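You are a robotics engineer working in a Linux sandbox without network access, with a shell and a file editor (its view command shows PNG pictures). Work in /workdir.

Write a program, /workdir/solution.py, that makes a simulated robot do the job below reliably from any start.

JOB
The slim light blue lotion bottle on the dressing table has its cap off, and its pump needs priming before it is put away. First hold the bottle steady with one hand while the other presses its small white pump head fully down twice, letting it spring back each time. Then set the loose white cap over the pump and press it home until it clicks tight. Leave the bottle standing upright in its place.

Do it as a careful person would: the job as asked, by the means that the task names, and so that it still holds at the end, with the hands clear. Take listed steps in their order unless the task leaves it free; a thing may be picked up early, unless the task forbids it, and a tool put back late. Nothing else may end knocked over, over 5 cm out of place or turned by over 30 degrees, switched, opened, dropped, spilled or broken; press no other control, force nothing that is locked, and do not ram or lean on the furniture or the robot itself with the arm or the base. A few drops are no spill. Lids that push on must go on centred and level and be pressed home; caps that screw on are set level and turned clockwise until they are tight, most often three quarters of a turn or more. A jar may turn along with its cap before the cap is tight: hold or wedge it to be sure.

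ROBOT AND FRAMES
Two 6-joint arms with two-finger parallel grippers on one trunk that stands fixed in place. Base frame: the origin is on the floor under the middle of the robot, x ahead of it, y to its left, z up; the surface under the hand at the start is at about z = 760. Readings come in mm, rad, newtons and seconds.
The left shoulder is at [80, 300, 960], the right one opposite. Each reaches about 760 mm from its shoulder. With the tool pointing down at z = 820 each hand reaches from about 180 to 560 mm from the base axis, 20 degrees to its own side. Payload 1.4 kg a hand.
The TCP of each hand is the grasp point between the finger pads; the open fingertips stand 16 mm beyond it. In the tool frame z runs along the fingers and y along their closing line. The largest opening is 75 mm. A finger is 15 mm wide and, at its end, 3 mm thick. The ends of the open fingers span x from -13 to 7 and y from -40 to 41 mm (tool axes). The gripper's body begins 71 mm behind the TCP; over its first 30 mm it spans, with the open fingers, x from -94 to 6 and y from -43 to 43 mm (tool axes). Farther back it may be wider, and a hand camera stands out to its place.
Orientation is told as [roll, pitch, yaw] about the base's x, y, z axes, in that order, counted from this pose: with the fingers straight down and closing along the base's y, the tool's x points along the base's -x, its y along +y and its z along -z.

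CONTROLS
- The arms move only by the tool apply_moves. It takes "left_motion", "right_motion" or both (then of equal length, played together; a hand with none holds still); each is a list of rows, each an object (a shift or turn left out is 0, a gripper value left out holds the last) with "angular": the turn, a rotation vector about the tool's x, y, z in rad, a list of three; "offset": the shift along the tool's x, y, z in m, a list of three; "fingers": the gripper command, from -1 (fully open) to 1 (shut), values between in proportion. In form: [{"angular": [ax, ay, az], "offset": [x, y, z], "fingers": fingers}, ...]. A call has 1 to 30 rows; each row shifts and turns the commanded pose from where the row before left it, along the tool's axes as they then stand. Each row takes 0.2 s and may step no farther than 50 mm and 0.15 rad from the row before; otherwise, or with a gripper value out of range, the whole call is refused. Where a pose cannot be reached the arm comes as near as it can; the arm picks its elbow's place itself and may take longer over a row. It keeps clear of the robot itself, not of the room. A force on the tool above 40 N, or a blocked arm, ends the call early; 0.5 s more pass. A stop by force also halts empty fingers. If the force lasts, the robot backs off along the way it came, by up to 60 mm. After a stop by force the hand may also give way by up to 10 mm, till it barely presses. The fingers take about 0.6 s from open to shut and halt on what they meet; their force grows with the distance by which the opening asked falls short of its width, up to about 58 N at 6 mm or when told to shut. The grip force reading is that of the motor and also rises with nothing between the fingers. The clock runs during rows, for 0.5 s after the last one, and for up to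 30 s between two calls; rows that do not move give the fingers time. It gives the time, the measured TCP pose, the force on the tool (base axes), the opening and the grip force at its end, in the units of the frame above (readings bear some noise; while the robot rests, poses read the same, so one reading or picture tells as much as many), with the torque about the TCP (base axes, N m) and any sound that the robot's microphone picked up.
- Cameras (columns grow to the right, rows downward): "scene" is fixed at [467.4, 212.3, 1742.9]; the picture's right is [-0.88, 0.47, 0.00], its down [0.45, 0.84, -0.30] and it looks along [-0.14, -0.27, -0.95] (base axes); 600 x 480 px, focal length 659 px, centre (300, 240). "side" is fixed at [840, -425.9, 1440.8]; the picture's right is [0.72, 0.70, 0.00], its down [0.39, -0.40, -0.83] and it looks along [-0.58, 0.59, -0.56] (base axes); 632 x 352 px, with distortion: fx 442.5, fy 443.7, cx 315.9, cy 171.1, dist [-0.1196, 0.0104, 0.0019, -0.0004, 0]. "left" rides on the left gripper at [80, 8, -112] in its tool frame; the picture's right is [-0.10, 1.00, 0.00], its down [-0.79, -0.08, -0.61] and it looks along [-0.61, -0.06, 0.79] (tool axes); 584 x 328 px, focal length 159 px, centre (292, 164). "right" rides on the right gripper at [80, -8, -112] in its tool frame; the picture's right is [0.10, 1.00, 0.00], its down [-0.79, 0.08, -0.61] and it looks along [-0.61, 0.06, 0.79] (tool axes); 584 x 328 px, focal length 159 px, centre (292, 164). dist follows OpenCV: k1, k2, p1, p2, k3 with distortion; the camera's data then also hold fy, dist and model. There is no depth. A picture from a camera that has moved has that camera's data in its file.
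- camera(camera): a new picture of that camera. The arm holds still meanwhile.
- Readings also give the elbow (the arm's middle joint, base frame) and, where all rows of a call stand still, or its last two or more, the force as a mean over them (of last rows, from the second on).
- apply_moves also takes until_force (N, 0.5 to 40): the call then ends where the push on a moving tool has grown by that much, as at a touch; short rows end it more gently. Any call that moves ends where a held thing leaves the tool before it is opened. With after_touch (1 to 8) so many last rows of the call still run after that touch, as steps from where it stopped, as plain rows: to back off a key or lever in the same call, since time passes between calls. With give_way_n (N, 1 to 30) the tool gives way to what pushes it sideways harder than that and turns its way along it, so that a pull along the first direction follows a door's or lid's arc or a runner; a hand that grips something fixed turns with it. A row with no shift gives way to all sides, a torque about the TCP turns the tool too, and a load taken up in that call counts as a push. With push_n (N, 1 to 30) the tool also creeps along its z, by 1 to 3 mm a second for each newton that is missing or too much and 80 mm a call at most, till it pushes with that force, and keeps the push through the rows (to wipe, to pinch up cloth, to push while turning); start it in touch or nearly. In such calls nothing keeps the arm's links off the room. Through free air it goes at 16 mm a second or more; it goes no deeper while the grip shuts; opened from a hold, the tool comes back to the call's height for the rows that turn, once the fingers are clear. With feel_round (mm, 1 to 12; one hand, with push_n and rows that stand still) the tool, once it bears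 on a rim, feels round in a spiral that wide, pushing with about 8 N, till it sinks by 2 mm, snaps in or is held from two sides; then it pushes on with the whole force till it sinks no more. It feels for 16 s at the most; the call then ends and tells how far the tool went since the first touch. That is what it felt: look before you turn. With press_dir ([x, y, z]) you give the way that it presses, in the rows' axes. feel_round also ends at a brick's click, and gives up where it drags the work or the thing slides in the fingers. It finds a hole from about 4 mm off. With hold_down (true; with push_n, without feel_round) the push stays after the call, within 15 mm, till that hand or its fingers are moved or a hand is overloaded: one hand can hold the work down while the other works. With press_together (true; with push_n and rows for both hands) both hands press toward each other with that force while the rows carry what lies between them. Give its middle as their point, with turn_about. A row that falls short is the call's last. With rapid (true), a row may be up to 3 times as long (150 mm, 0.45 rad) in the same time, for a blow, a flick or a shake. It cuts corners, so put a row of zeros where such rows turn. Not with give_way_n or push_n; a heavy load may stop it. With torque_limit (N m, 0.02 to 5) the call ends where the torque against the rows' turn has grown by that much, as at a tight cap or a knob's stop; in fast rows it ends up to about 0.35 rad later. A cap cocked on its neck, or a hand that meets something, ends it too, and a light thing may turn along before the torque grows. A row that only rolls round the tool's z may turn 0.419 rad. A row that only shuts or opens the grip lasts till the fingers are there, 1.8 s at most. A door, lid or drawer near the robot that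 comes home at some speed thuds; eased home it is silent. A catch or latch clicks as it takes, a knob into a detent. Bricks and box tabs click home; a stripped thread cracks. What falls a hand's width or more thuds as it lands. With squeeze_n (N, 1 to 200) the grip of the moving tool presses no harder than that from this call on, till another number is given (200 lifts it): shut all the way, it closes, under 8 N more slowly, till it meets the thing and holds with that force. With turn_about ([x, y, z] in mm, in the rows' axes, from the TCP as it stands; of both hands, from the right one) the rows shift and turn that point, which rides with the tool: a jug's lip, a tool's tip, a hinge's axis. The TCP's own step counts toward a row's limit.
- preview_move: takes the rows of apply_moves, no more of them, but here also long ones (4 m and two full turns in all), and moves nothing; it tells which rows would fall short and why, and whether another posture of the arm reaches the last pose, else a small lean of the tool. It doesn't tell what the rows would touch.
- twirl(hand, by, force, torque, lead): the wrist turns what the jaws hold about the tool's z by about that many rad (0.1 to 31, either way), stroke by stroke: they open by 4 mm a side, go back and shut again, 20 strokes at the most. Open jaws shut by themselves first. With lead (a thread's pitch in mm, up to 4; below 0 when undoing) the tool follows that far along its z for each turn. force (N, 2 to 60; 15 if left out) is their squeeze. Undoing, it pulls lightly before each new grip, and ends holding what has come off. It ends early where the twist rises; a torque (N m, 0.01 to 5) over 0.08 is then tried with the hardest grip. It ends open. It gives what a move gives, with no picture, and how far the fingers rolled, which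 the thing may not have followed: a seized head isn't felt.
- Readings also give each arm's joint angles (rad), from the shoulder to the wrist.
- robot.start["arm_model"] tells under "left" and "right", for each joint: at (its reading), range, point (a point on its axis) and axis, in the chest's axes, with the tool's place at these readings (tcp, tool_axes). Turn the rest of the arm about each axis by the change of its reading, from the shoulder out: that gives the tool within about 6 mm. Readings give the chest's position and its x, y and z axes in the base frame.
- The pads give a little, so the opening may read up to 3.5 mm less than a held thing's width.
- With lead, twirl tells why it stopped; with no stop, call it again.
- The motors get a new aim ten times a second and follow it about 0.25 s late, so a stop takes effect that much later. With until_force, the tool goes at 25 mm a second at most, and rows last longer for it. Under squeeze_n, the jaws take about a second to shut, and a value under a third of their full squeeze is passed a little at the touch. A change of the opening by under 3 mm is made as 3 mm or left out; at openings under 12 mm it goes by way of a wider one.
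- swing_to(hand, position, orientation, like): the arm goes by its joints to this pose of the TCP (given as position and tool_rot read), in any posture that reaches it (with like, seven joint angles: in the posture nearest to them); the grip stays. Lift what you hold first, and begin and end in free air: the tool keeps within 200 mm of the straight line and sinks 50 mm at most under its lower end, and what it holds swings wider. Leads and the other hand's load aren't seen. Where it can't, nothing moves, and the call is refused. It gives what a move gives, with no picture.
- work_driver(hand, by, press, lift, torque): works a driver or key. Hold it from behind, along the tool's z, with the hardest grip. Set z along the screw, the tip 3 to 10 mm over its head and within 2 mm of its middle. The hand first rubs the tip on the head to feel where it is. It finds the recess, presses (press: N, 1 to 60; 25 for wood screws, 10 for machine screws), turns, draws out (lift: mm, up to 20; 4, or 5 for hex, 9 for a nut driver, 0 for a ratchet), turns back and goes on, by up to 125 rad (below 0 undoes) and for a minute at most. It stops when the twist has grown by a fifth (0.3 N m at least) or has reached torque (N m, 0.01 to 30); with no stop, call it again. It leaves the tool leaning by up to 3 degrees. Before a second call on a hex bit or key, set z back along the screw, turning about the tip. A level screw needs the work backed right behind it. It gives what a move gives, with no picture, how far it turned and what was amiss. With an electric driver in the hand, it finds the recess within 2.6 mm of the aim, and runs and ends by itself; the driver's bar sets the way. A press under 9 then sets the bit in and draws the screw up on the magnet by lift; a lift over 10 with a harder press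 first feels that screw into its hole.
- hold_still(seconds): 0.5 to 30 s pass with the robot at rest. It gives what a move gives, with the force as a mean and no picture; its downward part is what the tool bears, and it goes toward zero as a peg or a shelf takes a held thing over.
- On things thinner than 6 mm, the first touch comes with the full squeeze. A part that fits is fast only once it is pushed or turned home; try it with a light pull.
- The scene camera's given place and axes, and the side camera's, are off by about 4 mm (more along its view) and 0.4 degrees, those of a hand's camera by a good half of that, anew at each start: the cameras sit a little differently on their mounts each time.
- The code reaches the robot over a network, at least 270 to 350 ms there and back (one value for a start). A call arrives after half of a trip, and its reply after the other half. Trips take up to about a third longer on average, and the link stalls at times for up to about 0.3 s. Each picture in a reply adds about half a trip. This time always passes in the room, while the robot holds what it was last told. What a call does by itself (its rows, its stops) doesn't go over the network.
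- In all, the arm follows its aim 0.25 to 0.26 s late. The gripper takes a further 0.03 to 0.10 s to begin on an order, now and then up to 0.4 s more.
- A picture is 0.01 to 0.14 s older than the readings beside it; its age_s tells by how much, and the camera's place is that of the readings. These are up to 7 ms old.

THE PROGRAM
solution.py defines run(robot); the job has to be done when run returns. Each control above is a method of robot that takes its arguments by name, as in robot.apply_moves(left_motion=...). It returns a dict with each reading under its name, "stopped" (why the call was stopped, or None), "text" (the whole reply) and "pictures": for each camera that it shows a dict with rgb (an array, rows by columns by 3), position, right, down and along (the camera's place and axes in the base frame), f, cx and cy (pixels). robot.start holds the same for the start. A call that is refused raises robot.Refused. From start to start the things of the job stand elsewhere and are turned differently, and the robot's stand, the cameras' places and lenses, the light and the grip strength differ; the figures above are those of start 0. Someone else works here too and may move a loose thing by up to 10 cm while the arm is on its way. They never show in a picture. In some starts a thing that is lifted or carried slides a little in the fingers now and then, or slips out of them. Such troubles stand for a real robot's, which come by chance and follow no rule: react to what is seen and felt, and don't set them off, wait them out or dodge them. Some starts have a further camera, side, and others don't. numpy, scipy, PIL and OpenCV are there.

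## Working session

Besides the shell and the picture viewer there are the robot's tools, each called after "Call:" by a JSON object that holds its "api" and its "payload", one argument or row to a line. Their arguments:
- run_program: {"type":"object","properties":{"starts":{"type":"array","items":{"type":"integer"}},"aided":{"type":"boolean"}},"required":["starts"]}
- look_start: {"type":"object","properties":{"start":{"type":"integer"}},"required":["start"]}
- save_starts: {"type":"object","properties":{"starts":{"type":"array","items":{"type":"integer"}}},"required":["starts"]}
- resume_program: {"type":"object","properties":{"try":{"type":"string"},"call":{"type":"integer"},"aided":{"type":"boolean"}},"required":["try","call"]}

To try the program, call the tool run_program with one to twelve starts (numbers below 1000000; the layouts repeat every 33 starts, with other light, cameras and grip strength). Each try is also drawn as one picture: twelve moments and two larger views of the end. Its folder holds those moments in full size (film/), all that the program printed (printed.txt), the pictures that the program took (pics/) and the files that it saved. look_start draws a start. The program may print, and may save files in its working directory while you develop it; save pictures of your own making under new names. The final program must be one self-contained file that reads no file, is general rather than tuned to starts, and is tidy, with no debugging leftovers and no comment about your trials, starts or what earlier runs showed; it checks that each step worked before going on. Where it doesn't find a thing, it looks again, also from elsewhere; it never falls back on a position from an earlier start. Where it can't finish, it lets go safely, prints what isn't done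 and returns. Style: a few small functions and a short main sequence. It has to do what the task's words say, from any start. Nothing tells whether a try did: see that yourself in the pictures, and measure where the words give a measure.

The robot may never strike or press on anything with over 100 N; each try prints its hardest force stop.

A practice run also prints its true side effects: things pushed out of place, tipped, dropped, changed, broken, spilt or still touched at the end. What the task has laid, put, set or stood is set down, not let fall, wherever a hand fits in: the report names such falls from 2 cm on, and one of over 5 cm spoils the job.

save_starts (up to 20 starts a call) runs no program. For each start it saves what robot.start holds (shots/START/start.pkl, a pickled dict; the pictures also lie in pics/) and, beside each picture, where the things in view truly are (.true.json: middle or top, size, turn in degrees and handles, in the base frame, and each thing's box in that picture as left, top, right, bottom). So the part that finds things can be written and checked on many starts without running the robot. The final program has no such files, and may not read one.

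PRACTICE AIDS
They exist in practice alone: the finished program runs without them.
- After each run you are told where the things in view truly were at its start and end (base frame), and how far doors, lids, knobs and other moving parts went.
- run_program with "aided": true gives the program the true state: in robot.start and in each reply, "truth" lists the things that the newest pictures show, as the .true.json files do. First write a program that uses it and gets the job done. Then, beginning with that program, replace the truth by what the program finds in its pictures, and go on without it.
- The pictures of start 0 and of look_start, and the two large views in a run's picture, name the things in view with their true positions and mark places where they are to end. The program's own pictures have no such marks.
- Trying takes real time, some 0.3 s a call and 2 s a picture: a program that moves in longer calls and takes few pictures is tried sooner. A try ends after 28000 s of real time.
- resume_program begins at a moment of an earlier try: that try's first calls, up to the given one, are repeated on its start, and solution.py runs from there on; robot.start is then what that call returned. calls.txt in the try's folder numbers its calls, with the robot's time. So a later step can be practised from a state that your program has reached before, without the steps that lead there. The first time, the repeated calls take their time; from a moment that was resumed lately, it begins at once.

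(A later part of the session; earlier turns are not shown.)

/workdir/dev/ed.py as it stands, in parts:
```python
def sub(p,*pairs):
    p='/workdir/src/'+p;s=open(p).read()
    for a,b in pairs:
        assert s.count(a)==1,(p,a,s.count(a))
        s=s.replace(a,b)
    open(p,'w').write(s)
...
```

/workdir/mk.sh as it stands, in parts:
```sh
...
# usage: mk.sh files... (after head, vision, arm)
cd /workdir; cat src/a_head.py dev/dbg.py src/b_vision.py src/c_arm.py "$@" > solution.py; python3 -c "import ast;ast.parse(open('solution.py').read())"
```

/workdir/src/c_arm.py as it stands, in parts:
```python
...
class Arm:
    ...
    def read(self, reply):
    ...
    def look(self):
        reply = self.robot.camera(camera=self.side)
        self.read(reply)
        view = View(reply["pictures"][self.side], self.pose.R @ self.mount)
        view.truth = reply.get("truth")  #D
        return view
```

```bash
cd /workdir && cat src/a_head.py src/d_plan.py; cat dev/dbg.py; cat dev/sum.py
```

```text
"""Prime the pump of the lotion bottle twice, then put its cap on.

Lengths are in mm, forces in N, angles in rad unless named otherwise.
"""
from collections import namedtuple

import cv2
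import numpy as np
from scipy import ndimage
from scipy.linalg import block_diag
from scipy.spatial.transform import Rotation

UP = np.array([0.0, 0.0, 1.0])
TABLE_Z = 760.0


class Trouble(Exception):
    """A step did not work."""


def unit(v):
    return v / np.linalg.norm(v, axis=-1, keepdims=True)


def turn(rotvec):
    return cv2.Rodrigues(np.asarray(rotvec, float))[0]


def rotvec(matrix):
    return Rotation.from_matrix(matrix).as_rotvec()


def heading(azimuth):
    return np.array([np.cos(azimuth), np.sin(azimuth), 0.0])


def grid(*axes):
    return np.stack(np.meshgrid(*axes, indexing="ij"), -1).reshape(-1, len(axes))


def span(half, step):
    return np.arange(-(half // step), half // step + 1) * step


# ---------------------------------------------------------------- choosing postures

# A way leads a point of the tool (tip) to a thing along an azimuth, the hand leaning with the thing
# or not. Its stations tell the hand's outward tilt, the tip's height over the thing's foot, how far
# back the tip is, and how far from the last estimate the thing may appear there.
Way = namedtuple("Way", "arm azimuth tip stations leans", defaults=[True])
Station = namedtuple("Station", "tilt height back doubt")
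TCP, FINGER_END = np.zeros(3), np.array([5.5, 0, 15.0])
LOOKOUT = Station(np.radians(42), 190, 90, 40)
HARDEST_PUSH = 38


def holding_way(arm, azimuth):
    tilt = np.radians(78)
    return Way(arm, azimuth, TCP, [LOOKOUT, Station(tilt, 112, 60, 20), Station(tilt, 90, 22, 10), Station(tilt, 86, 5, 5)])


def pressing_way(arm, azimuth, tilt, top):
    return Way(arm, azimuth, FINGER_END, [LOOKOUT, Station(tilt, top + 27, 35, 20), Station(tilt, top + 18, 0, 12)], False)


def picking_way(arm, azimuth, tilt):
    slope = np.sin(tilt)
    return Way(arm, azimuth, TCP, [Station(max(tilt, 0.6), 180, 140 * slope, 25), Station(tilt, 65, 55 * slope, 12),
                                   Station(tilt, 38, 12 * slope, 8), Station(tilt, 23, 0, 4)])


def capping_way(arm, azimuth, tilt, rim):
    return Way(arm, azimuth, rim, [Station(tilt, 175, 90, 40), Station(tilt, 155, 35, 15), Station(tilt, 141, 0, 5)])


def final_tilt(way):
    return way.stations[-1].tilt


def attitude(azimuth, tilt):
    return turn(azimuth * UP) @ turn([0, -tilt, 0]) @ FINGERS_DOWN


def stance(way, thing, station):
    lean = upright(thing)
    R = (lean if way.leans else np.eye(3)) @ attitude(way.azimuth, station.tilt)
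    return Pose(thing.foot + lean @ (station.height * UP - station.back * heading(way.azimuth)) - R @ way.tip, R)


def hand_points():
    """Points on the partly open fingers, the gripper's body and the camera, in the tool's frame."""
    z, across, outward, side = grid(np.linspace(16, -50, 12), np.linspace(0, 1, 12), [0, 0.5, 1], [-1, 1]).T
    x = 8 + across * (np.interp(z, [-50, -32, 16], [-94, -50, -6]) - 8)
    y = side * (12 + outward * np.interp(z, [-50, 16], [37, 16]))
    return np.vstack([np.c_[x, y, z], grid(np.linspace(-90, 6, 9), span(45, 9), [-71]),
                      grid(np.arange(0, 101, 10), span(18, 18), [-120])])


def clearance(way, thing, shape, other):
    """How near the hand comes, on its way to a thing, to another one."""
    corners = np.array([(pose.p + hand_points() @ pose.R.T) for pose in (stance(way, thing, s) for s in way.stations)])
    points = corners[:-1] + np.linspace(0, 1, 6)[:, None, None, None] * np.diff(corners, axis=0) - other.foot
    return min(np.hypot(np.maximum(np.hypot(points[..., 0], points[..., 1]) - radius, 0),
                        np.maximum(points[..., 2] - top, 0)).min() for radius, _, top in shape.solids)


def passable(way, thing, push=0, slack=0):
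    """Whether the arm reaches all stations, and the last one even with a tilt that is less by slack."""
    last = way.stations[-1]
    return (way.arm.reaches(stance(way, thing, last._replace(tilt=last.tilt - slack)), push)
            and all(way.arm.reaches(stance(way, thing, station)) for station in way.stations))


def swerve(way, thing):
    """By how many degrees a way's azimuth differs from that of the straight arm."""
    x, y, _ = thing.foot - way.arm.points[0]
    return abs(np.degrees(way.azimuth - np.arctan2(y, x)))


def cheapest(options, cost, works, what):
    for option in sorted(options, key=cost):
        if works(option):
            return option
    raise Trouble(f"there is no way to reach {what}")


def plan_pressing(arms, bottle, top, cap):
    """Ways for the holding and the pressing hand, from sides far enough apart."""
    def cost(pair):
        return sum(swerve(way, bottle) ** 2 for way in pair) / 100 + np.degrees(final_tilt(pair[1])) + 15 * pair[1].arm.mishaps

    holding = [holding_way(arm, -arm.sign * np.radians(azimuth)) for arm in arms for azimuth in range(20, 101, 5)]
    holding = [way for way in holding if passable(way, bottle) and (not cap or clearance(way, bottle, CAP, cap) > 20)]
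    pairs = [(way, pressing_way(arm, way.azimuth - arm.sign * np.radians(apart), np.radians(tilt), top))
             for way in holding for arm in arms if arm is not way.arm for apart in (120, 135) for tilt in range(26, 67, 2)]
    return cheapest(pairs, cost, lambda pair: passable(pair[1], bottle, HARDEST_PUSH, slack=0.02), "the bottle with both hands")


def plan_capping(arm, tilt, rim, bottle):
    ways = [capping_way(arm, azimuth, tilt, rim) for azimuth in np.radians(span(100, 10))]
    return cheapest(ways, lambda way: swerve(way, bottle), lambda way: passable(way, bottle), "the pump")


def plan_watching(arm, azimuth, bottle):
    """A way to look up into the cap's mouth, about square to the way of the hand that brings it."""
    ways = [holding_way(arm, azimuth - arm.sign * np.radians(apart)) for apart in range(60, 121, 10)]
    return cheapest([way._replace(stations=way.stations[:2]) for way in ways], lambda way: abs(np.cos(way.azimuth - azimuth)),
                    lambda way: passable(way, bottle), "a view of the pump")


def suits_capping(arm, tilt, bottle):
    """Whether a hand that has taken the cap with this tilt can bring it over the pump and see it there."""
    x, y, _ = bottle.foot - arm.points[0]
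    return tilt > 0.4 and passable(capping_way(arm, np.arctan2(y, x), tilt, np.array([13, 0, 19])), bottle, slack=0.12)


def plan_picking(arms, bottle, cap):
    """A way to the cap that keeps clear of the bottle, if possible one that suits the capping."""
    def cost(way):
        room = clearance(way, cap, BOTTLE, bottle)
        return (abs(np.degrees(final_tilt(way)) - 40) + 0.2 * swerve(way, cap) + 4 * max(25 - room, 0)
                + 100 * (not suits[way.arm, final_tilt(way)]) + 15 * way.arm.mishaps)

    def works(way):
        return (clearance(way, cap, BOTTLE, bottle) > 4 and passable(way, cap, slack=0.08)
                and way.arm.reaches(stance(way, bottle, LOOKOUT)))

    suits = {(arm, tilt): suits_capping(arm, tilt, bottle) for arm in arms for tilt in np.radians(range(-2, 51, 4))}
    ways = [picking_way(arm, azimuth, tilt) for arm, tilt in suits for azimuth in np.radians(span(130, 10))]
    return cheapest(ways, cost, works, "the cap")


def plan_clearing(way, bottle, cap):
    """A place near the cap, not toward the table's edge, that leaves the hand the most room beside the bottle."""
    spots = [cap._replace(foot=cap.foot + 55 * np.cross(cap.axis, np.cross(heading(azimuth), cap.axis)))
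             for azimuth in np.radians(span(90, 30))]
    return cheapest(spots, lambda spot: -clearance(way, spot, BOTTLE, bottle),
                    lambda spot: way.arm.reaches(stance(way, spot, way.stations[-2])), "a free place for the cap")
import pickle
np.set_printoptions(precision=1, suppress=True, linewidth=250)
def DBG(*a):
    with open('log.txt', 'a') as f: print(*a, file=f)
def KEEP(**k):
    with open('keep.pkl', 'ab') as f: pickle.dump(k, f)
def tr(r, n): return [t for t in r['truth'] if t['name'] == n][0]
def state(truth):
    d = {t['name']: t for t in truth}; o = []
    for n, k in (('face lotion bottle', 'B'), ('face lotion bottle pump', 'P'), ('face lotion bottle cap', 'C')):
        if n in d: o.append(f"{k} {[round(x) for x in d[n]['centre']]} " + (f"now {d[n]['now']}" if 'now' in d[n] else f"tilt {d[n].get('tilt')}"))
    return ' | '.join(o)
def heard(reply):
    return [l for l in reply['text'].split('\n') if not l.startswith(('left', 'right', 'chest', 't:', 'stops so far'))]
def rel(arm, way):
    d = {t['name']: t for t in arm.reply.get('truth', [])}
    if not all(k in d for k in ('face lotion bottle pump', 'face lotion bottle cap')): return f"Fz {arm.force[2]:.0f}"
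    P, C = d['face lotion bottle pump'], d['face lotion bottle cap']
    ax = -np.array(P['axis']); r = np.array(C['centre']) - P['centre']; lat = r - (r @ ax) * ax
    f, l = heading(way.azimuth), heading(way.azimuth + np.pi / 2)
    return f"T {lat @ f:.0f},{lat @ l:.0f},{r @ ax + 126.5 - 15:.1f} Bt {np.degrees(ax @ f):.1f},{np.degrees(ax @ l):.1f} Ct {C['tilt']} Fz {arm.force[2]:.0f}" + (f" now {P['now']}" if P['now'] else "")
# compact summary of logs: sum.py runprefix
import sys,glob,re,numpy as np
for d in sorted(glob.glob('/workdir/runs/'+sys.argv[1]+'*')):
    o=[];last=None;al=0;hook=[];skew=None;tip=''
    try: L=open(d+'/log.txt').read().split('\n')
    except FileNotFoundError: print(d,'no log'); continue
    for l in L:
        l=re.sub(r' +',' ',l).replace('[ ','[').replace(' ]',']')
        m=re.search(r'B \[(\d+), (-?\d+), (-?\d+)\]',l)
        if m:
            p=np.array(list(map(int,m.groups())))
            if last is None: last=p0=p
            if np.linalg.norm(p-last)>8: o.append(f"MOVED{(p-last).tolist()}".replace(' ',''));last=p
        if l.startswith('PLAN'): o.append('|| '+re.sub(r'\.\d?','',l[5:]))
        elif l.startswith('TIP'): x,y,s=map(float,re.sub(r'[\[\]]','',l[4:]).split());tip=f"({x:.0f},{y:.0f})" if s>0.3 else '?'
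        elif l.startswith('AIM'): o.append(f"aim{tip}{np.linalg.norm(list(map(float,l[5:-1].split()))[:2]):.0f}")
        elif l.startswith('PUSH'):
            f=re.match(r'PUSH \d+ \d+ \[\S+ \S+ (\S+)\]',l).group(1);n=re.search(r'now (\S+)',l);F=f"{float(f):.0f}N"+(f"/{abs(float(n.group(1))):.1f}" if n and float(n.group(1)) else '')
            if o[-1].endswith('/4.0') and F.endswith('/4.0'): o[-1]=o[-1][:-4]+'-'+F
            else: o.append(F)
        elif l.startswith('STROKE'): o.append('S'+l.split()[1]+';')
        elif l.startswith('ALIGN'):
            al+=1;A=l
            if skew is None: skew=re.search(r'\] (\d+)',l).group(1)
        elif l.startswith('HOOK'): hook.append(f"{float(l.split()[1]):.0f}")
        elif l.startswith('SEAT'): o.append(f"al{al} sk{skew} h{','.join(hook)} {re.sub(r' (Ct|Fz).*','',l[5:])};");al=0;hook=[];skew=None
        elif l.startswith('TROUBLE'): o.append('!!'+l[8:]+'!!')
        elif 'TEXT' in l: o.append(l.strip()[14:60].strip("']"))
        elif l.startswith('END'): o.append('|| '+' '.join(l.split()[:3])+(f" d{np.linalg.norm(p-p0):.0f} "+re.sub(r'.*C \[\d+, -?\d+, ','z',l) if m else ''))
    print(d.split('_start')[-1]+':',*o)
```

```bash
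cd /workdir && cat src/b_vision.py; python3 - <<'E'
exec(open('/workdir/dev/ed.py').read())
sub('c_arm.py',('''        reply = self.robot.camera(camera=self.side)
        self.read(reply)
''','''        reply = self.robot.camera(camera=self.side)
        self.reply = {**self.reply, "truth": reply.get("truth", [])}  #D
'''))
E
./mk.sh src/d_plan.py src/e_job.py; grep -n "def look" -A8 solution.py
```

```text
# ---------------------------------------------------------------- seeing

# A round thing is told by its lines (kind, radius, height, second height or edge rounding,
# 1 if it borders the blue body) and by the solids that hide them (radius, from, to).
Shape = namedtuple("Shape", "middle lines solids")
BOTTLE = Shape(70, [
    ("side", 16.6, 5, 100, 1), ("foot", 16.6, 0, 3.5, 1), ("top", 16.6, 107, 4, 1),
    ("front", 10.6, 107.2, 0, 1), ("side", 10.6, 109, 115, 0),
    ("ring", 16.6, 83.8, 0, 0), ("ring", 16.6, 80, 0, 0), ("ring", 16.6, 15.4, 0, 0),
], [(15.8, 2, 105.5), (10, 105, 116.5), (6.8, 116, 132)])
CAP = Shape(15, [
    ("side", 12.5, 2, 28, 0), ("foot", 12.5, 0, 0, 0), ("top", 12.5, 30, 1, 0), ("brim", 12.3, 29.8, 0, 0),
], [(11.5, 1, 29)])
HEAD_RADIUS, HEAD_TOP, STROKE = 7.5, 133, 4
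COLLAR_TOP, CAP_LOOSE, CAP_HEIGHT, MOUTH_RADIUS = 116, 108, 30, 11.4
Fit = namedtuple("Fit", "foot axis support")


class View:
    """A picture as brightness and blueness, with the pose of its camera."""

    def __init__(self, picture, shift=0):
        self.picture = dict(picture, position=np.add(picture["position"], shift))  #D
        self.eye = np.add(picture["position"], shift)
        self.axes = np.array([picture["right"], picture["down"], picture["along"]], float)
        self.f = picture["f"]
        self.centre = np.array([picture["cx"], picture["cy"]]) - 0.5
        log = np.log(picture["rgb"].astype(np.float32) + 15)
        self.light = log.mean(2)
        self.linear = np.exp(2 * self.light)
        over_red, over_green = (tint - np.median(tint) for tint in (log[..., 2] - log[..., i] for i in (0, 1)))
        self.blue = np.minimum(over_red, 3 * over_green + 0.05)

    def project(self, points):
        local = (points - self.eye) @ self.axes.T
        return local[..., :2] / np.maximum(local[..., 2:], 1) * self.f + self.centre

    def shows(self, pixels):
        return ((pixels > 3) & (pixels < np.array(self.light.shape[::-1]) - 4)).all(-1)


def upright(thing):
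    """The turn that takes the vertical to a thing's axis."""
    return turn(np.cross(UP, thing.axis))


def sample(image, pixels):
    return ndimage.map_coordinates(image, [pixels[..., 1], pixels[..., 0]], order=1, mode="nearest")


def line_points(line, eye):
    """Points and outward normals of one line, in a frame whose x-z plane holds the eye."""
    kind, radius, z, extra, _ = line
    if kind == "side":
        c = min(radius / eye[0], 0.5)
        where = grid([-1, 1], np.linspace(z, extra, int((extra - z) / 2) + 1))
        normals = np.c_[np.full(len(where), c), where[:, 0] * np.sqrt(1 - c * c), np.zeros(len(where))]
        return radius * normals + where[:, 1:] * UP, normals
    outward = -1 if kind == "foot" else 1
    behind = kind in ("top", "foot") and outward * (eye[2] - z) > 0
    angles = np.linspace(-1.3, 1.3, 4 * round(radius / 3.5)) + np.pi * behind
    radial = np.c_[np.cos(angles), np.sin(angles), 0 * angles]
    core = (radius - extra) * radial + (z - outward * extra) * UP
    normals = unit(np.cross(core - eye, np.cross(UP, radial)))
    normals *= np.sign(normals[:, 2:] * outward)
    return core + extra * normals, normals


def outline(view, shape, foot, axis):
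    """The visible points of a shape's lines, their normals and the line that each belongs to."""
    height = (view.eye - foot) @ axis
    toward = view.eye - foot - height * axis
    eye = np.array([np.linalg.norm(toward), 0, height])
    frame = np.array([unit(toward), np.cross(axis, unit(toward)), axis])
    parts = [line_points(line, eye) for line in shape.lines]
    points, normals = (np.vstack(column) for column in zip(*parts))
    owner = np.repeat(np.arange(len(parts)), [len(part[0]) for part in parts])
    rays = points + np.linspace(1, 45, 23)[:, None, None] * unit(eye - points)
    seen = np.ones(len(points), bool)
    for radius, low, high in shape.solids:
        inside = (np.hypot(rays[..., 0], rays[..., 1]) < radius) & (rays[..., 2] > low) & (rays[..., 2] < high)
        seen &= ~inside.any(0)
    return foot + points[seen] @ frame, normals[seen] @ frame, owner[seen]


def blue_contrast(view, points, normals, owner, shifts):
    """For each shift, how much bluer it is within the bottle's outline than around it."""
    colour = np.array([line[4] for line in BOTTLE.lines])[owner]
    blue = cv2.GaussianBlur(np.clip(view.blue, 0, 0.22), (0, 0), 0.7)
    score = np.zeros(len(shifts))
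    for pick, weight in (((owner == 0) & (np.arange(len(owner)) % 4 == 0), 0.6), ((owner > 0) & (colour != 0), 0.4)):
        step = 3.5 * normals[pick]
        inner, outer = (view.project(shifts[:, None] + points[pick] + s * step) for s in (-1, 1))
        valid = view.shows(inner) & view.shows(outer)
        gain = (sample(blue, inner) - sample(blue, outer)) * valid
        score += weight * gain.sum(1) / np.maximum(valid.sum(1), 0.5 * pick.sum() + 1)
    return score / 0.22


def edge_contrast(view, points, normals, owner, shifts):
    """For each shift, how well edges run along the outline, with nothing but plain shades beside it."""
    light = cv2.GaussianBlur(view.light, (0, 0), 0.8)
    dx, dy = (cv2.Sobel(light, cv2.CV_32F, *order, scale=1 / 8) for order in ((1, 0), (0, 1)))
    damp = np.hypot(dx, dy) + 0.012
    across = unit(normals @ view.axes[:2].T)
    pixels = view.project(shifts[:, None] + points)
    dx, dy = sample(dx / damp, pixels), sample(dy / damp, pixels)
    along = np.abs(dx * across[:, 1] - dy * across[:, 0])
    return ((np.abs(dx * across[:, 0] + dy * across[:, 1]) - along) * view.shows(pixels)).mean(1)


def find_edges(view, pixels, across, is_ring, reach):
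    """How far from each pixel the nearest strong edge (or thin bright ring) lies, and how clear it is."""
    steps = np.arange(-reach - 1, reach + 1.01, 0.25)
    probes = (pixels[:, None, None] + steps[:, None, None] * across[:, None, None]
              + np.array([[-1], [0], [1]]) * (across[:, ::-1] * [1, -1])[:, None, None])
    light, blue = sample(view.linear, probes).mean(2), sample(view.blue, probes).mean(2)
    light = (light / light.mean(1, keepdims=True) - 1) / 2

    def slope(profile, order):
        return ndimage.gaussian_filter1d(profile, 2.4, order=order, mode="nearest") * 4 ** order

    strength = np.where(is_ring[:, None], np.maximum(-slope(light, 2), 0),
                        np.hypot(slope(light, 1), 1.5 * slope(blue, 1)))
    before, here, after, steps = strength[:, :-2], strength[:, 1:-1], strength[:, 2:], steps[1:-1]
    peaks = (here >= before) & (here > after) & (np.abs(steps) <= reach)
    best = np.arange(len(pixels)), (peaks * np.sqrt(here) * np.exp(-0.5 * (steps / reach) ** 2)).argmax(1)
    bend = np.minimum(before[best] - 2 * here[best] + after[best], -1e-9)
    offset = steps[best[1]] + np.clip(0.125 * (before[best] - after[best]) / bend, -0.25, 0.25)
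    return offset, peaks[best] * here[best] / (here[best] + 0.02)


def refine(view, shape, foot, axis, lean_doubt, fixed):
    """Fit a round thing to the edges near its outline; it neither shifts nor leans along fixed."""
    prior_axis, leans = axis, unit(np.cross(axis, [[1, 0, 0], [0, 1, 0]]))
    pitch = leans @ np.cross(fixed, axis)
    stiffness = block_diag(np.eye(3) / 30 ** 2 + 100 * np.outer(fixed, fixed),
                           np.eye(2) / lean_doubt ** 2 + 1e6 * np.outer(pitch, pitch))
    rings = np.array([line[0] == "ring" for line in shape.lines])
    for reach in (3, 2, 1.5, 1.5, 1.2):
        points, normals, owner = outline(view, shape, foot, axis)
        pixels, across = view.project(points), unit(normals @ view.axes[:2].T)
        offset, weight = find_edges(view, pixels, across, rings[owner], reach)
        shown, middle = view.shows(pixels), foot + shape.middle * axis
        motions = [*np.eye(3), *(np.cross(lean, points - middle) for lean in leans)]
        slopes = np.stack([((view.project(points + 1e-3 * m) - pixels) * across).sum(1) * 1e3 for m in motions], 1)
        prior, change = np.r_[0, 0, 0, leans @ np.cross(axis, prior_axis)], np.zeros(5)
        for _ in range(8):
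            trust = shown * weight / (1 + ((offset - slopes @ change) / max(0.3, reach / 4)) ** 2) / 0.6 ** 2
            change = np.linalg.solve(slopes.T @ (trust[:, None] * slopes) + stiffness,
                                     slopes.T @ (trust * offset) + stiffness @ prior)
        axis = turn(change[3:] @ leans) @ axis
        foot = middle + change[:3] - shape.middle * axis
    agree = shown & (np.abs(offset - slopes @ change) < 0.5) & (weight > 0.3)
    return Fit(foot, axis, agree.sum() / max(shown.sum(), len(shown) / 2))


def prominence(view, shape, fit):
    """How far the edges on a fit's outline outweigh those beside it."""
    points, normals, _ = outline(view, shape, fit.foot, fit.axis)
    probes = view.project(points) + 0.7 * span(5, 1)[:, None, None] * unit(normals @ view.axes[:2].T)
    light = np.exp(sample(view.light, probes))
    steps = np.abs(light[2:] - light[:-2])
    return np.mean(steps[4] / (steps.max(0) + 3))


def find(view, shape, guess, doubt, lean_doubt, ranging=True):
    """Find a thing within doubt mm of a guess in a hand's picture; None if it is not there.

    Without ranging the guess's distance is kept, which is safer for a thing that is partly hidden.
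    """
    ray = unit(guess.foot + shape.middle * guess.axis - view.eye)
    side = unit(np.cross(ray, guess.axis))
    frame = np.array([side, np.cross(side, ray), ray * ranging])
    contrast, steps = (blue_contrast, (2.5, 4, 10)) if shape is BOTTLE else (edge_contrast, (1.2, 1.2, 8))
    shifts = grid(*(span(doubt, step) for step in steps)) @ frame
    found = []
    for roll in span(2 * lean_doubt, 0.06):
        axis = turn(roll * ray) @ guess.axis
        foot = guess.foot + shape.middle * (guess.axis - axis)
        scores = contrast(view, *outline(view, shape, foot, axis), shifts)
        found.append((scores.max(), foot + shifts[scores.argmax()], axis))
    score, foot, axis = max(found, key=lambda item: item[0])
    starts = np.unique(foot + grid([0], [0, -3.5, 3.5], [0, -6, 6]) @ frame, axis=0)
    fits = [refine(view, shape, start, axis, lean_doubt, ray - frame[2]) for start in starts]
    fit = max(fits, key=lambda fit: fit.support if shape is BOTTLE else prominence(view, shape, fit))
    KEEP(picture=view.picture, shape='bottle' if shape is BOTTLE else 'cap', guess=tuple(guess), doubt=doubt, lean_doubt=lean_doubt, fit=tuple(fit), truth=view.truth, score=score)  #D
    DBG("find", "bottle" if shape is BOTTLE else "cap", round(score, 2), round(fit.support, 2), "moved", fit.foot - guess.foot, "->", fit.foot, np.degrees(fit.axis[:2]))  #D
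    return fit if score > 0.25 and fit.support > 0.4 else None


def scan(view, shape, contrast, step):
    """The best places for an upright thing on the table, as (score, foot), best first."""
    shifts = grid(span(40, step), span(40, step), [0])
    tiles = grid(np.arange(320, 720, 80), span(320, 80), [TABLE_Z])
    scores = [contrast(view, *outline(view, shape, tile, UP), shifts) for tile in tiles]
    return sorted(((score.max(), tile + shifts[score.argmax()]) for score, tile in zip(scores, tiles)),
                  key=lambda item: -item[0])


def head_edges(view, bottle, heights):
    """How steeply the brightness changes at these heights, up the near side of the pump head."""
    toward = unit(np.cross(np.cross(bottle.axis, view.eye - bottle.foot), bottle.axis))
    arc = np.array([turn(angle * bottle.axis) @ toward for angle in span(0.6, 0.15)]) * HEAD_RADIUS
    light = sample(view.light, view.project(bottle.foot + arc + heights[:, None, None] * bottle.axis)).mean(1)
    return np.gradient(ndimage.gaussian_filter1d(light, 2, mode="nearest"), heights)


def find_fingertip(view, guess, doubt):
    """Find the other hand's dark fingertip near a guess; None if it doesn't show."""
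    plane = np.array([unit(np.cross(guess.axis, view.eye - guess.foot)), guess.axis])
    places = grid(span(doubt, 0.5), span(doubt, 0.5))

    def shade(offsets):
        return sample(view.light, view.project(guess.foot + (places + np.array(offsets)[:, None]) @ plane)).mean(0)

    beside = np.array([(3, 0), (4.5, 1.5), (6, 3)])
    around = np.min([shade(beside), shade(beside * [-1, 1]), shade([(0, -2), (-1.5, -1.5), (1.5, -1.5)])], axis=0)
    scores = around - shade([(0, 2.5), (0, 4), (-1, 5), (1, 5)]) - 0.02 * np.linalg.norm(places, axis=1)
    tip = Fit(guess.foot + places[scores.argmax()] @ plane, guess.axis, scores.max())
    KEEP(watch=view.picture, tip=tuple(tip), guess=tuple(guess), doubt=doubt)  #D
    DBG("TIP", places[scores.argmax()], round(scores.max(), 2))  #D
    return tip if tip.support > 0.3 else None


def find_mouth(view, guess, doubt):
    """Find the cap's dark mouth, seen from below, near a guess; None if it doesn't show."""
    ray = unit(guess.foot - view.eye)
    side = unit(np.cross(guess.axis, ray))
    frame = np.array([side, guess.axis, np.cross(guess.axis, side)])
    slopes = np.linspace(-1.9, 1.9, 21)
    normals = np.c_[np.sin(slopes), np.cos(slopes), 0 * slopes]
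    rim = MOUTH_RADIUS * unit(np.c_[np.sin(slopes), 0 * slopes, (ray @ guess.axis) * np.cos(slopes)])
    places = guess.foot + grid(span(doubt, 0.25), span(doubt, 0.5)) @ frame[:2]
    found = []
    for roll in span(0.04 * doubt, 0.03):
        axes = frame @ turn(roll * frame[2])
        outer, inner = (sample(view.light, view.project(places[:, None] + (rim + step * normals) @ axes))
                        for step in (1.2, -1.2))
        scores = (outer - inner).mean(1)
        found.append(Fit(places[scores.argmax()], axes[1], scores.max()))
    mouth = max(found, key=lambda fit: fit.support)
    KEEP(watch=view.picture, mouth=tuple(mouth), guess=tuple(guess), doubt=doubt)  #D
    return mouth if mouth.support > 0.3 else None


def mount_error(view, pose):
    """How far a hand's camera truly sits from its given place (tool axes), told by the open fingertips."""
    tips = pose.p + np.array([[5.4, -39.5, 14.7], [5.4, 39.5, 14.7]]) @ pose.R.T
    around, offsets = grid(span(10, 0.25), span(10, 0.25)), []
    for pixel in view.project(tips):
        shade = np.exp(sample(view.light, pixel + around))
        finger = around[shade < np.percentile(shade, [4, 70]).mean()]
        end = np.percentile(finger[:, 1], 1)
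        offsets += [finger[finger[:, 1] < end + 3, 0].mean(), end]
    slopes = np.stack([(view.project(tips - axis) - view.project(tips)).ravel() for axis in pose.R.T], 1)
    return np.clip(np.linalg.lstsq(slopes, offsets, rcond=None)[0], -7, 7)


448:    def look(self):
449-        reply = self.robot.camera(camera=self.side)
450-        self.reply = {**self.reply, "truth": reply.get("truth", [])}  #D
451-        view = View(reply["pictures"][self.side], self.pose.R @ self.mount)
452-        view.truth = reply.get("truth")  #D
453-        return view
454-
455-
456-# ---------------------------------------------------------------- choosing postures
```

Call:
{"api": "run_program", "payload": {
  "starts": [113],
  "aided": true
}}

```text
start 113: the program ran to its end; ended at 280 s after 178 calls; force stops 0; side effects: none; picture: runs/030_start113/film.png
truly, at the start (base frame, mm): face lotion bottle middle [524.0, -16.0, 818.0], turned -58.0 degrees; face lotion bottle pump middle [524.0, -16.0, 886.0], slid to -0.0 (shut 0.0, open 4.0); face lotion bottle cap middle [540.0, 50.0, 775.0], turned -90.0 degrees; honey cream jar lid middle [725.0, 365.0, 797.0], turned -75.0 degrees; honey cream jar middle [725.0, 365.0, 780.0], turned -75.0 degrees; expired clay mask jar lid middle [740.0, 190.0, 798.0], turned -90.0 degrees; aloe cream jar lid middle [760.0, 280.0, 803.0], turned -15.0 degrees; expired clay mask jar middle [740.0, 190.0, 781.0], turned -90.0 degrees; aloe cream jar middle [760.0, 280.0, 782.0], turned -15.0 degrees; shea butter jar lid middle [778.0, 339.0, 795.0], turned -16.0 degrees; retinol cream jar lid middle [457.0, 679.0, 794.0], turned 0.0 degrees; shea butter jar middle [778.0, 339.0, 779.0], turned -16.0 degrees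; lip balm stick cap middle [740.0, 110.0, 816.0], turned -90.0 degrees; sleep cream jar lid middle [760.0, 445.0, 797.0], turned -132.0 degrees; sleep cream jar middle [760.0, 445.0, 781.0], turned -132.0 degrees; lip balm stick middle [740.0, 110.0, 792.0], turned -90.0 degrees
truly, at the end (base frame, mm): face lotion bottle middle [513.0, -20.0, 818.0], turned -60.0 degrees; face lotion bottle pump middle [513.0, -20.0, 886.0], slid to -0.0 (shut 0.0, open 4.0); face lotion bottle cap middle [513.0, -20.0, 882.0], turned -41.0 degrees; retinol cream jar lid middle [457.0, 679.0, 794.0], turned 0.0 degrees; honey cream jar lid middle [725.0, 365.0, 797.0], turned -75.0 degrees; honey cream jar middle [725.0, 365.0, 780.0], turned -75.0 degrees; slotted basket middle [365.0, 686.0, 755.0], turned -90.0 degrees; aloe cream jar lid middle [760.0, 280.0, 803.0], turned -15.0 degrees; rose lotion bottle cap middle [369.0, 746.0, 807.0], turned -90.0 degrees; expired clay mask jar lid middle [740.0, 190.0, 798.0], turned -90.0 degrees; sleep cream jar lid middle [760.0, 445.0, 797.0], turned -132.0 degrees; aloe cream jar middle [760.0, 280.0, 782.0], turned -15.0 degrees; renewing serum bottle dropper middle [422.0, 748.0, 786.0], turned -90.0 degrees; day cream jar lid middle [735.0, 525.0, 798.0], turned -40.0 degrees; shea butter jar lid middle [778.0, 339.0, 795.0], turned -16.0 degrees; expired clay mask jar middle [740.0, 190.0, 781.0], turned -90.0 degrees
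truly, parts that move: face lotion bottle pump slides from 0 (shut) to 4 (open) mm: -0 at the start, -0 to 4 on the way, -0 at the end
The pump is primed and the cap is on tight.
```

```bash
cd /workdir && python3 dev/sum.py 030
```

```text
113: || hold left [-65 55 26] aim(0,-1)2 13N/3.3 22N-30N/4.0 S128.0; 12N/3.1 20N-28N/4.0 S128.0; || pick left [-90 42] 26 || cap [-40 42 50] MOVED[-7,-4,0] al5 sk0 h3,2,0,0,1 0.2 107.9 T -1,1,108.5 Bt 0.4,0.4; || hold left [-65 55 26] aim(0,-2)1 11N snap 21N || END 2 True d12 z882] tilt 0
```

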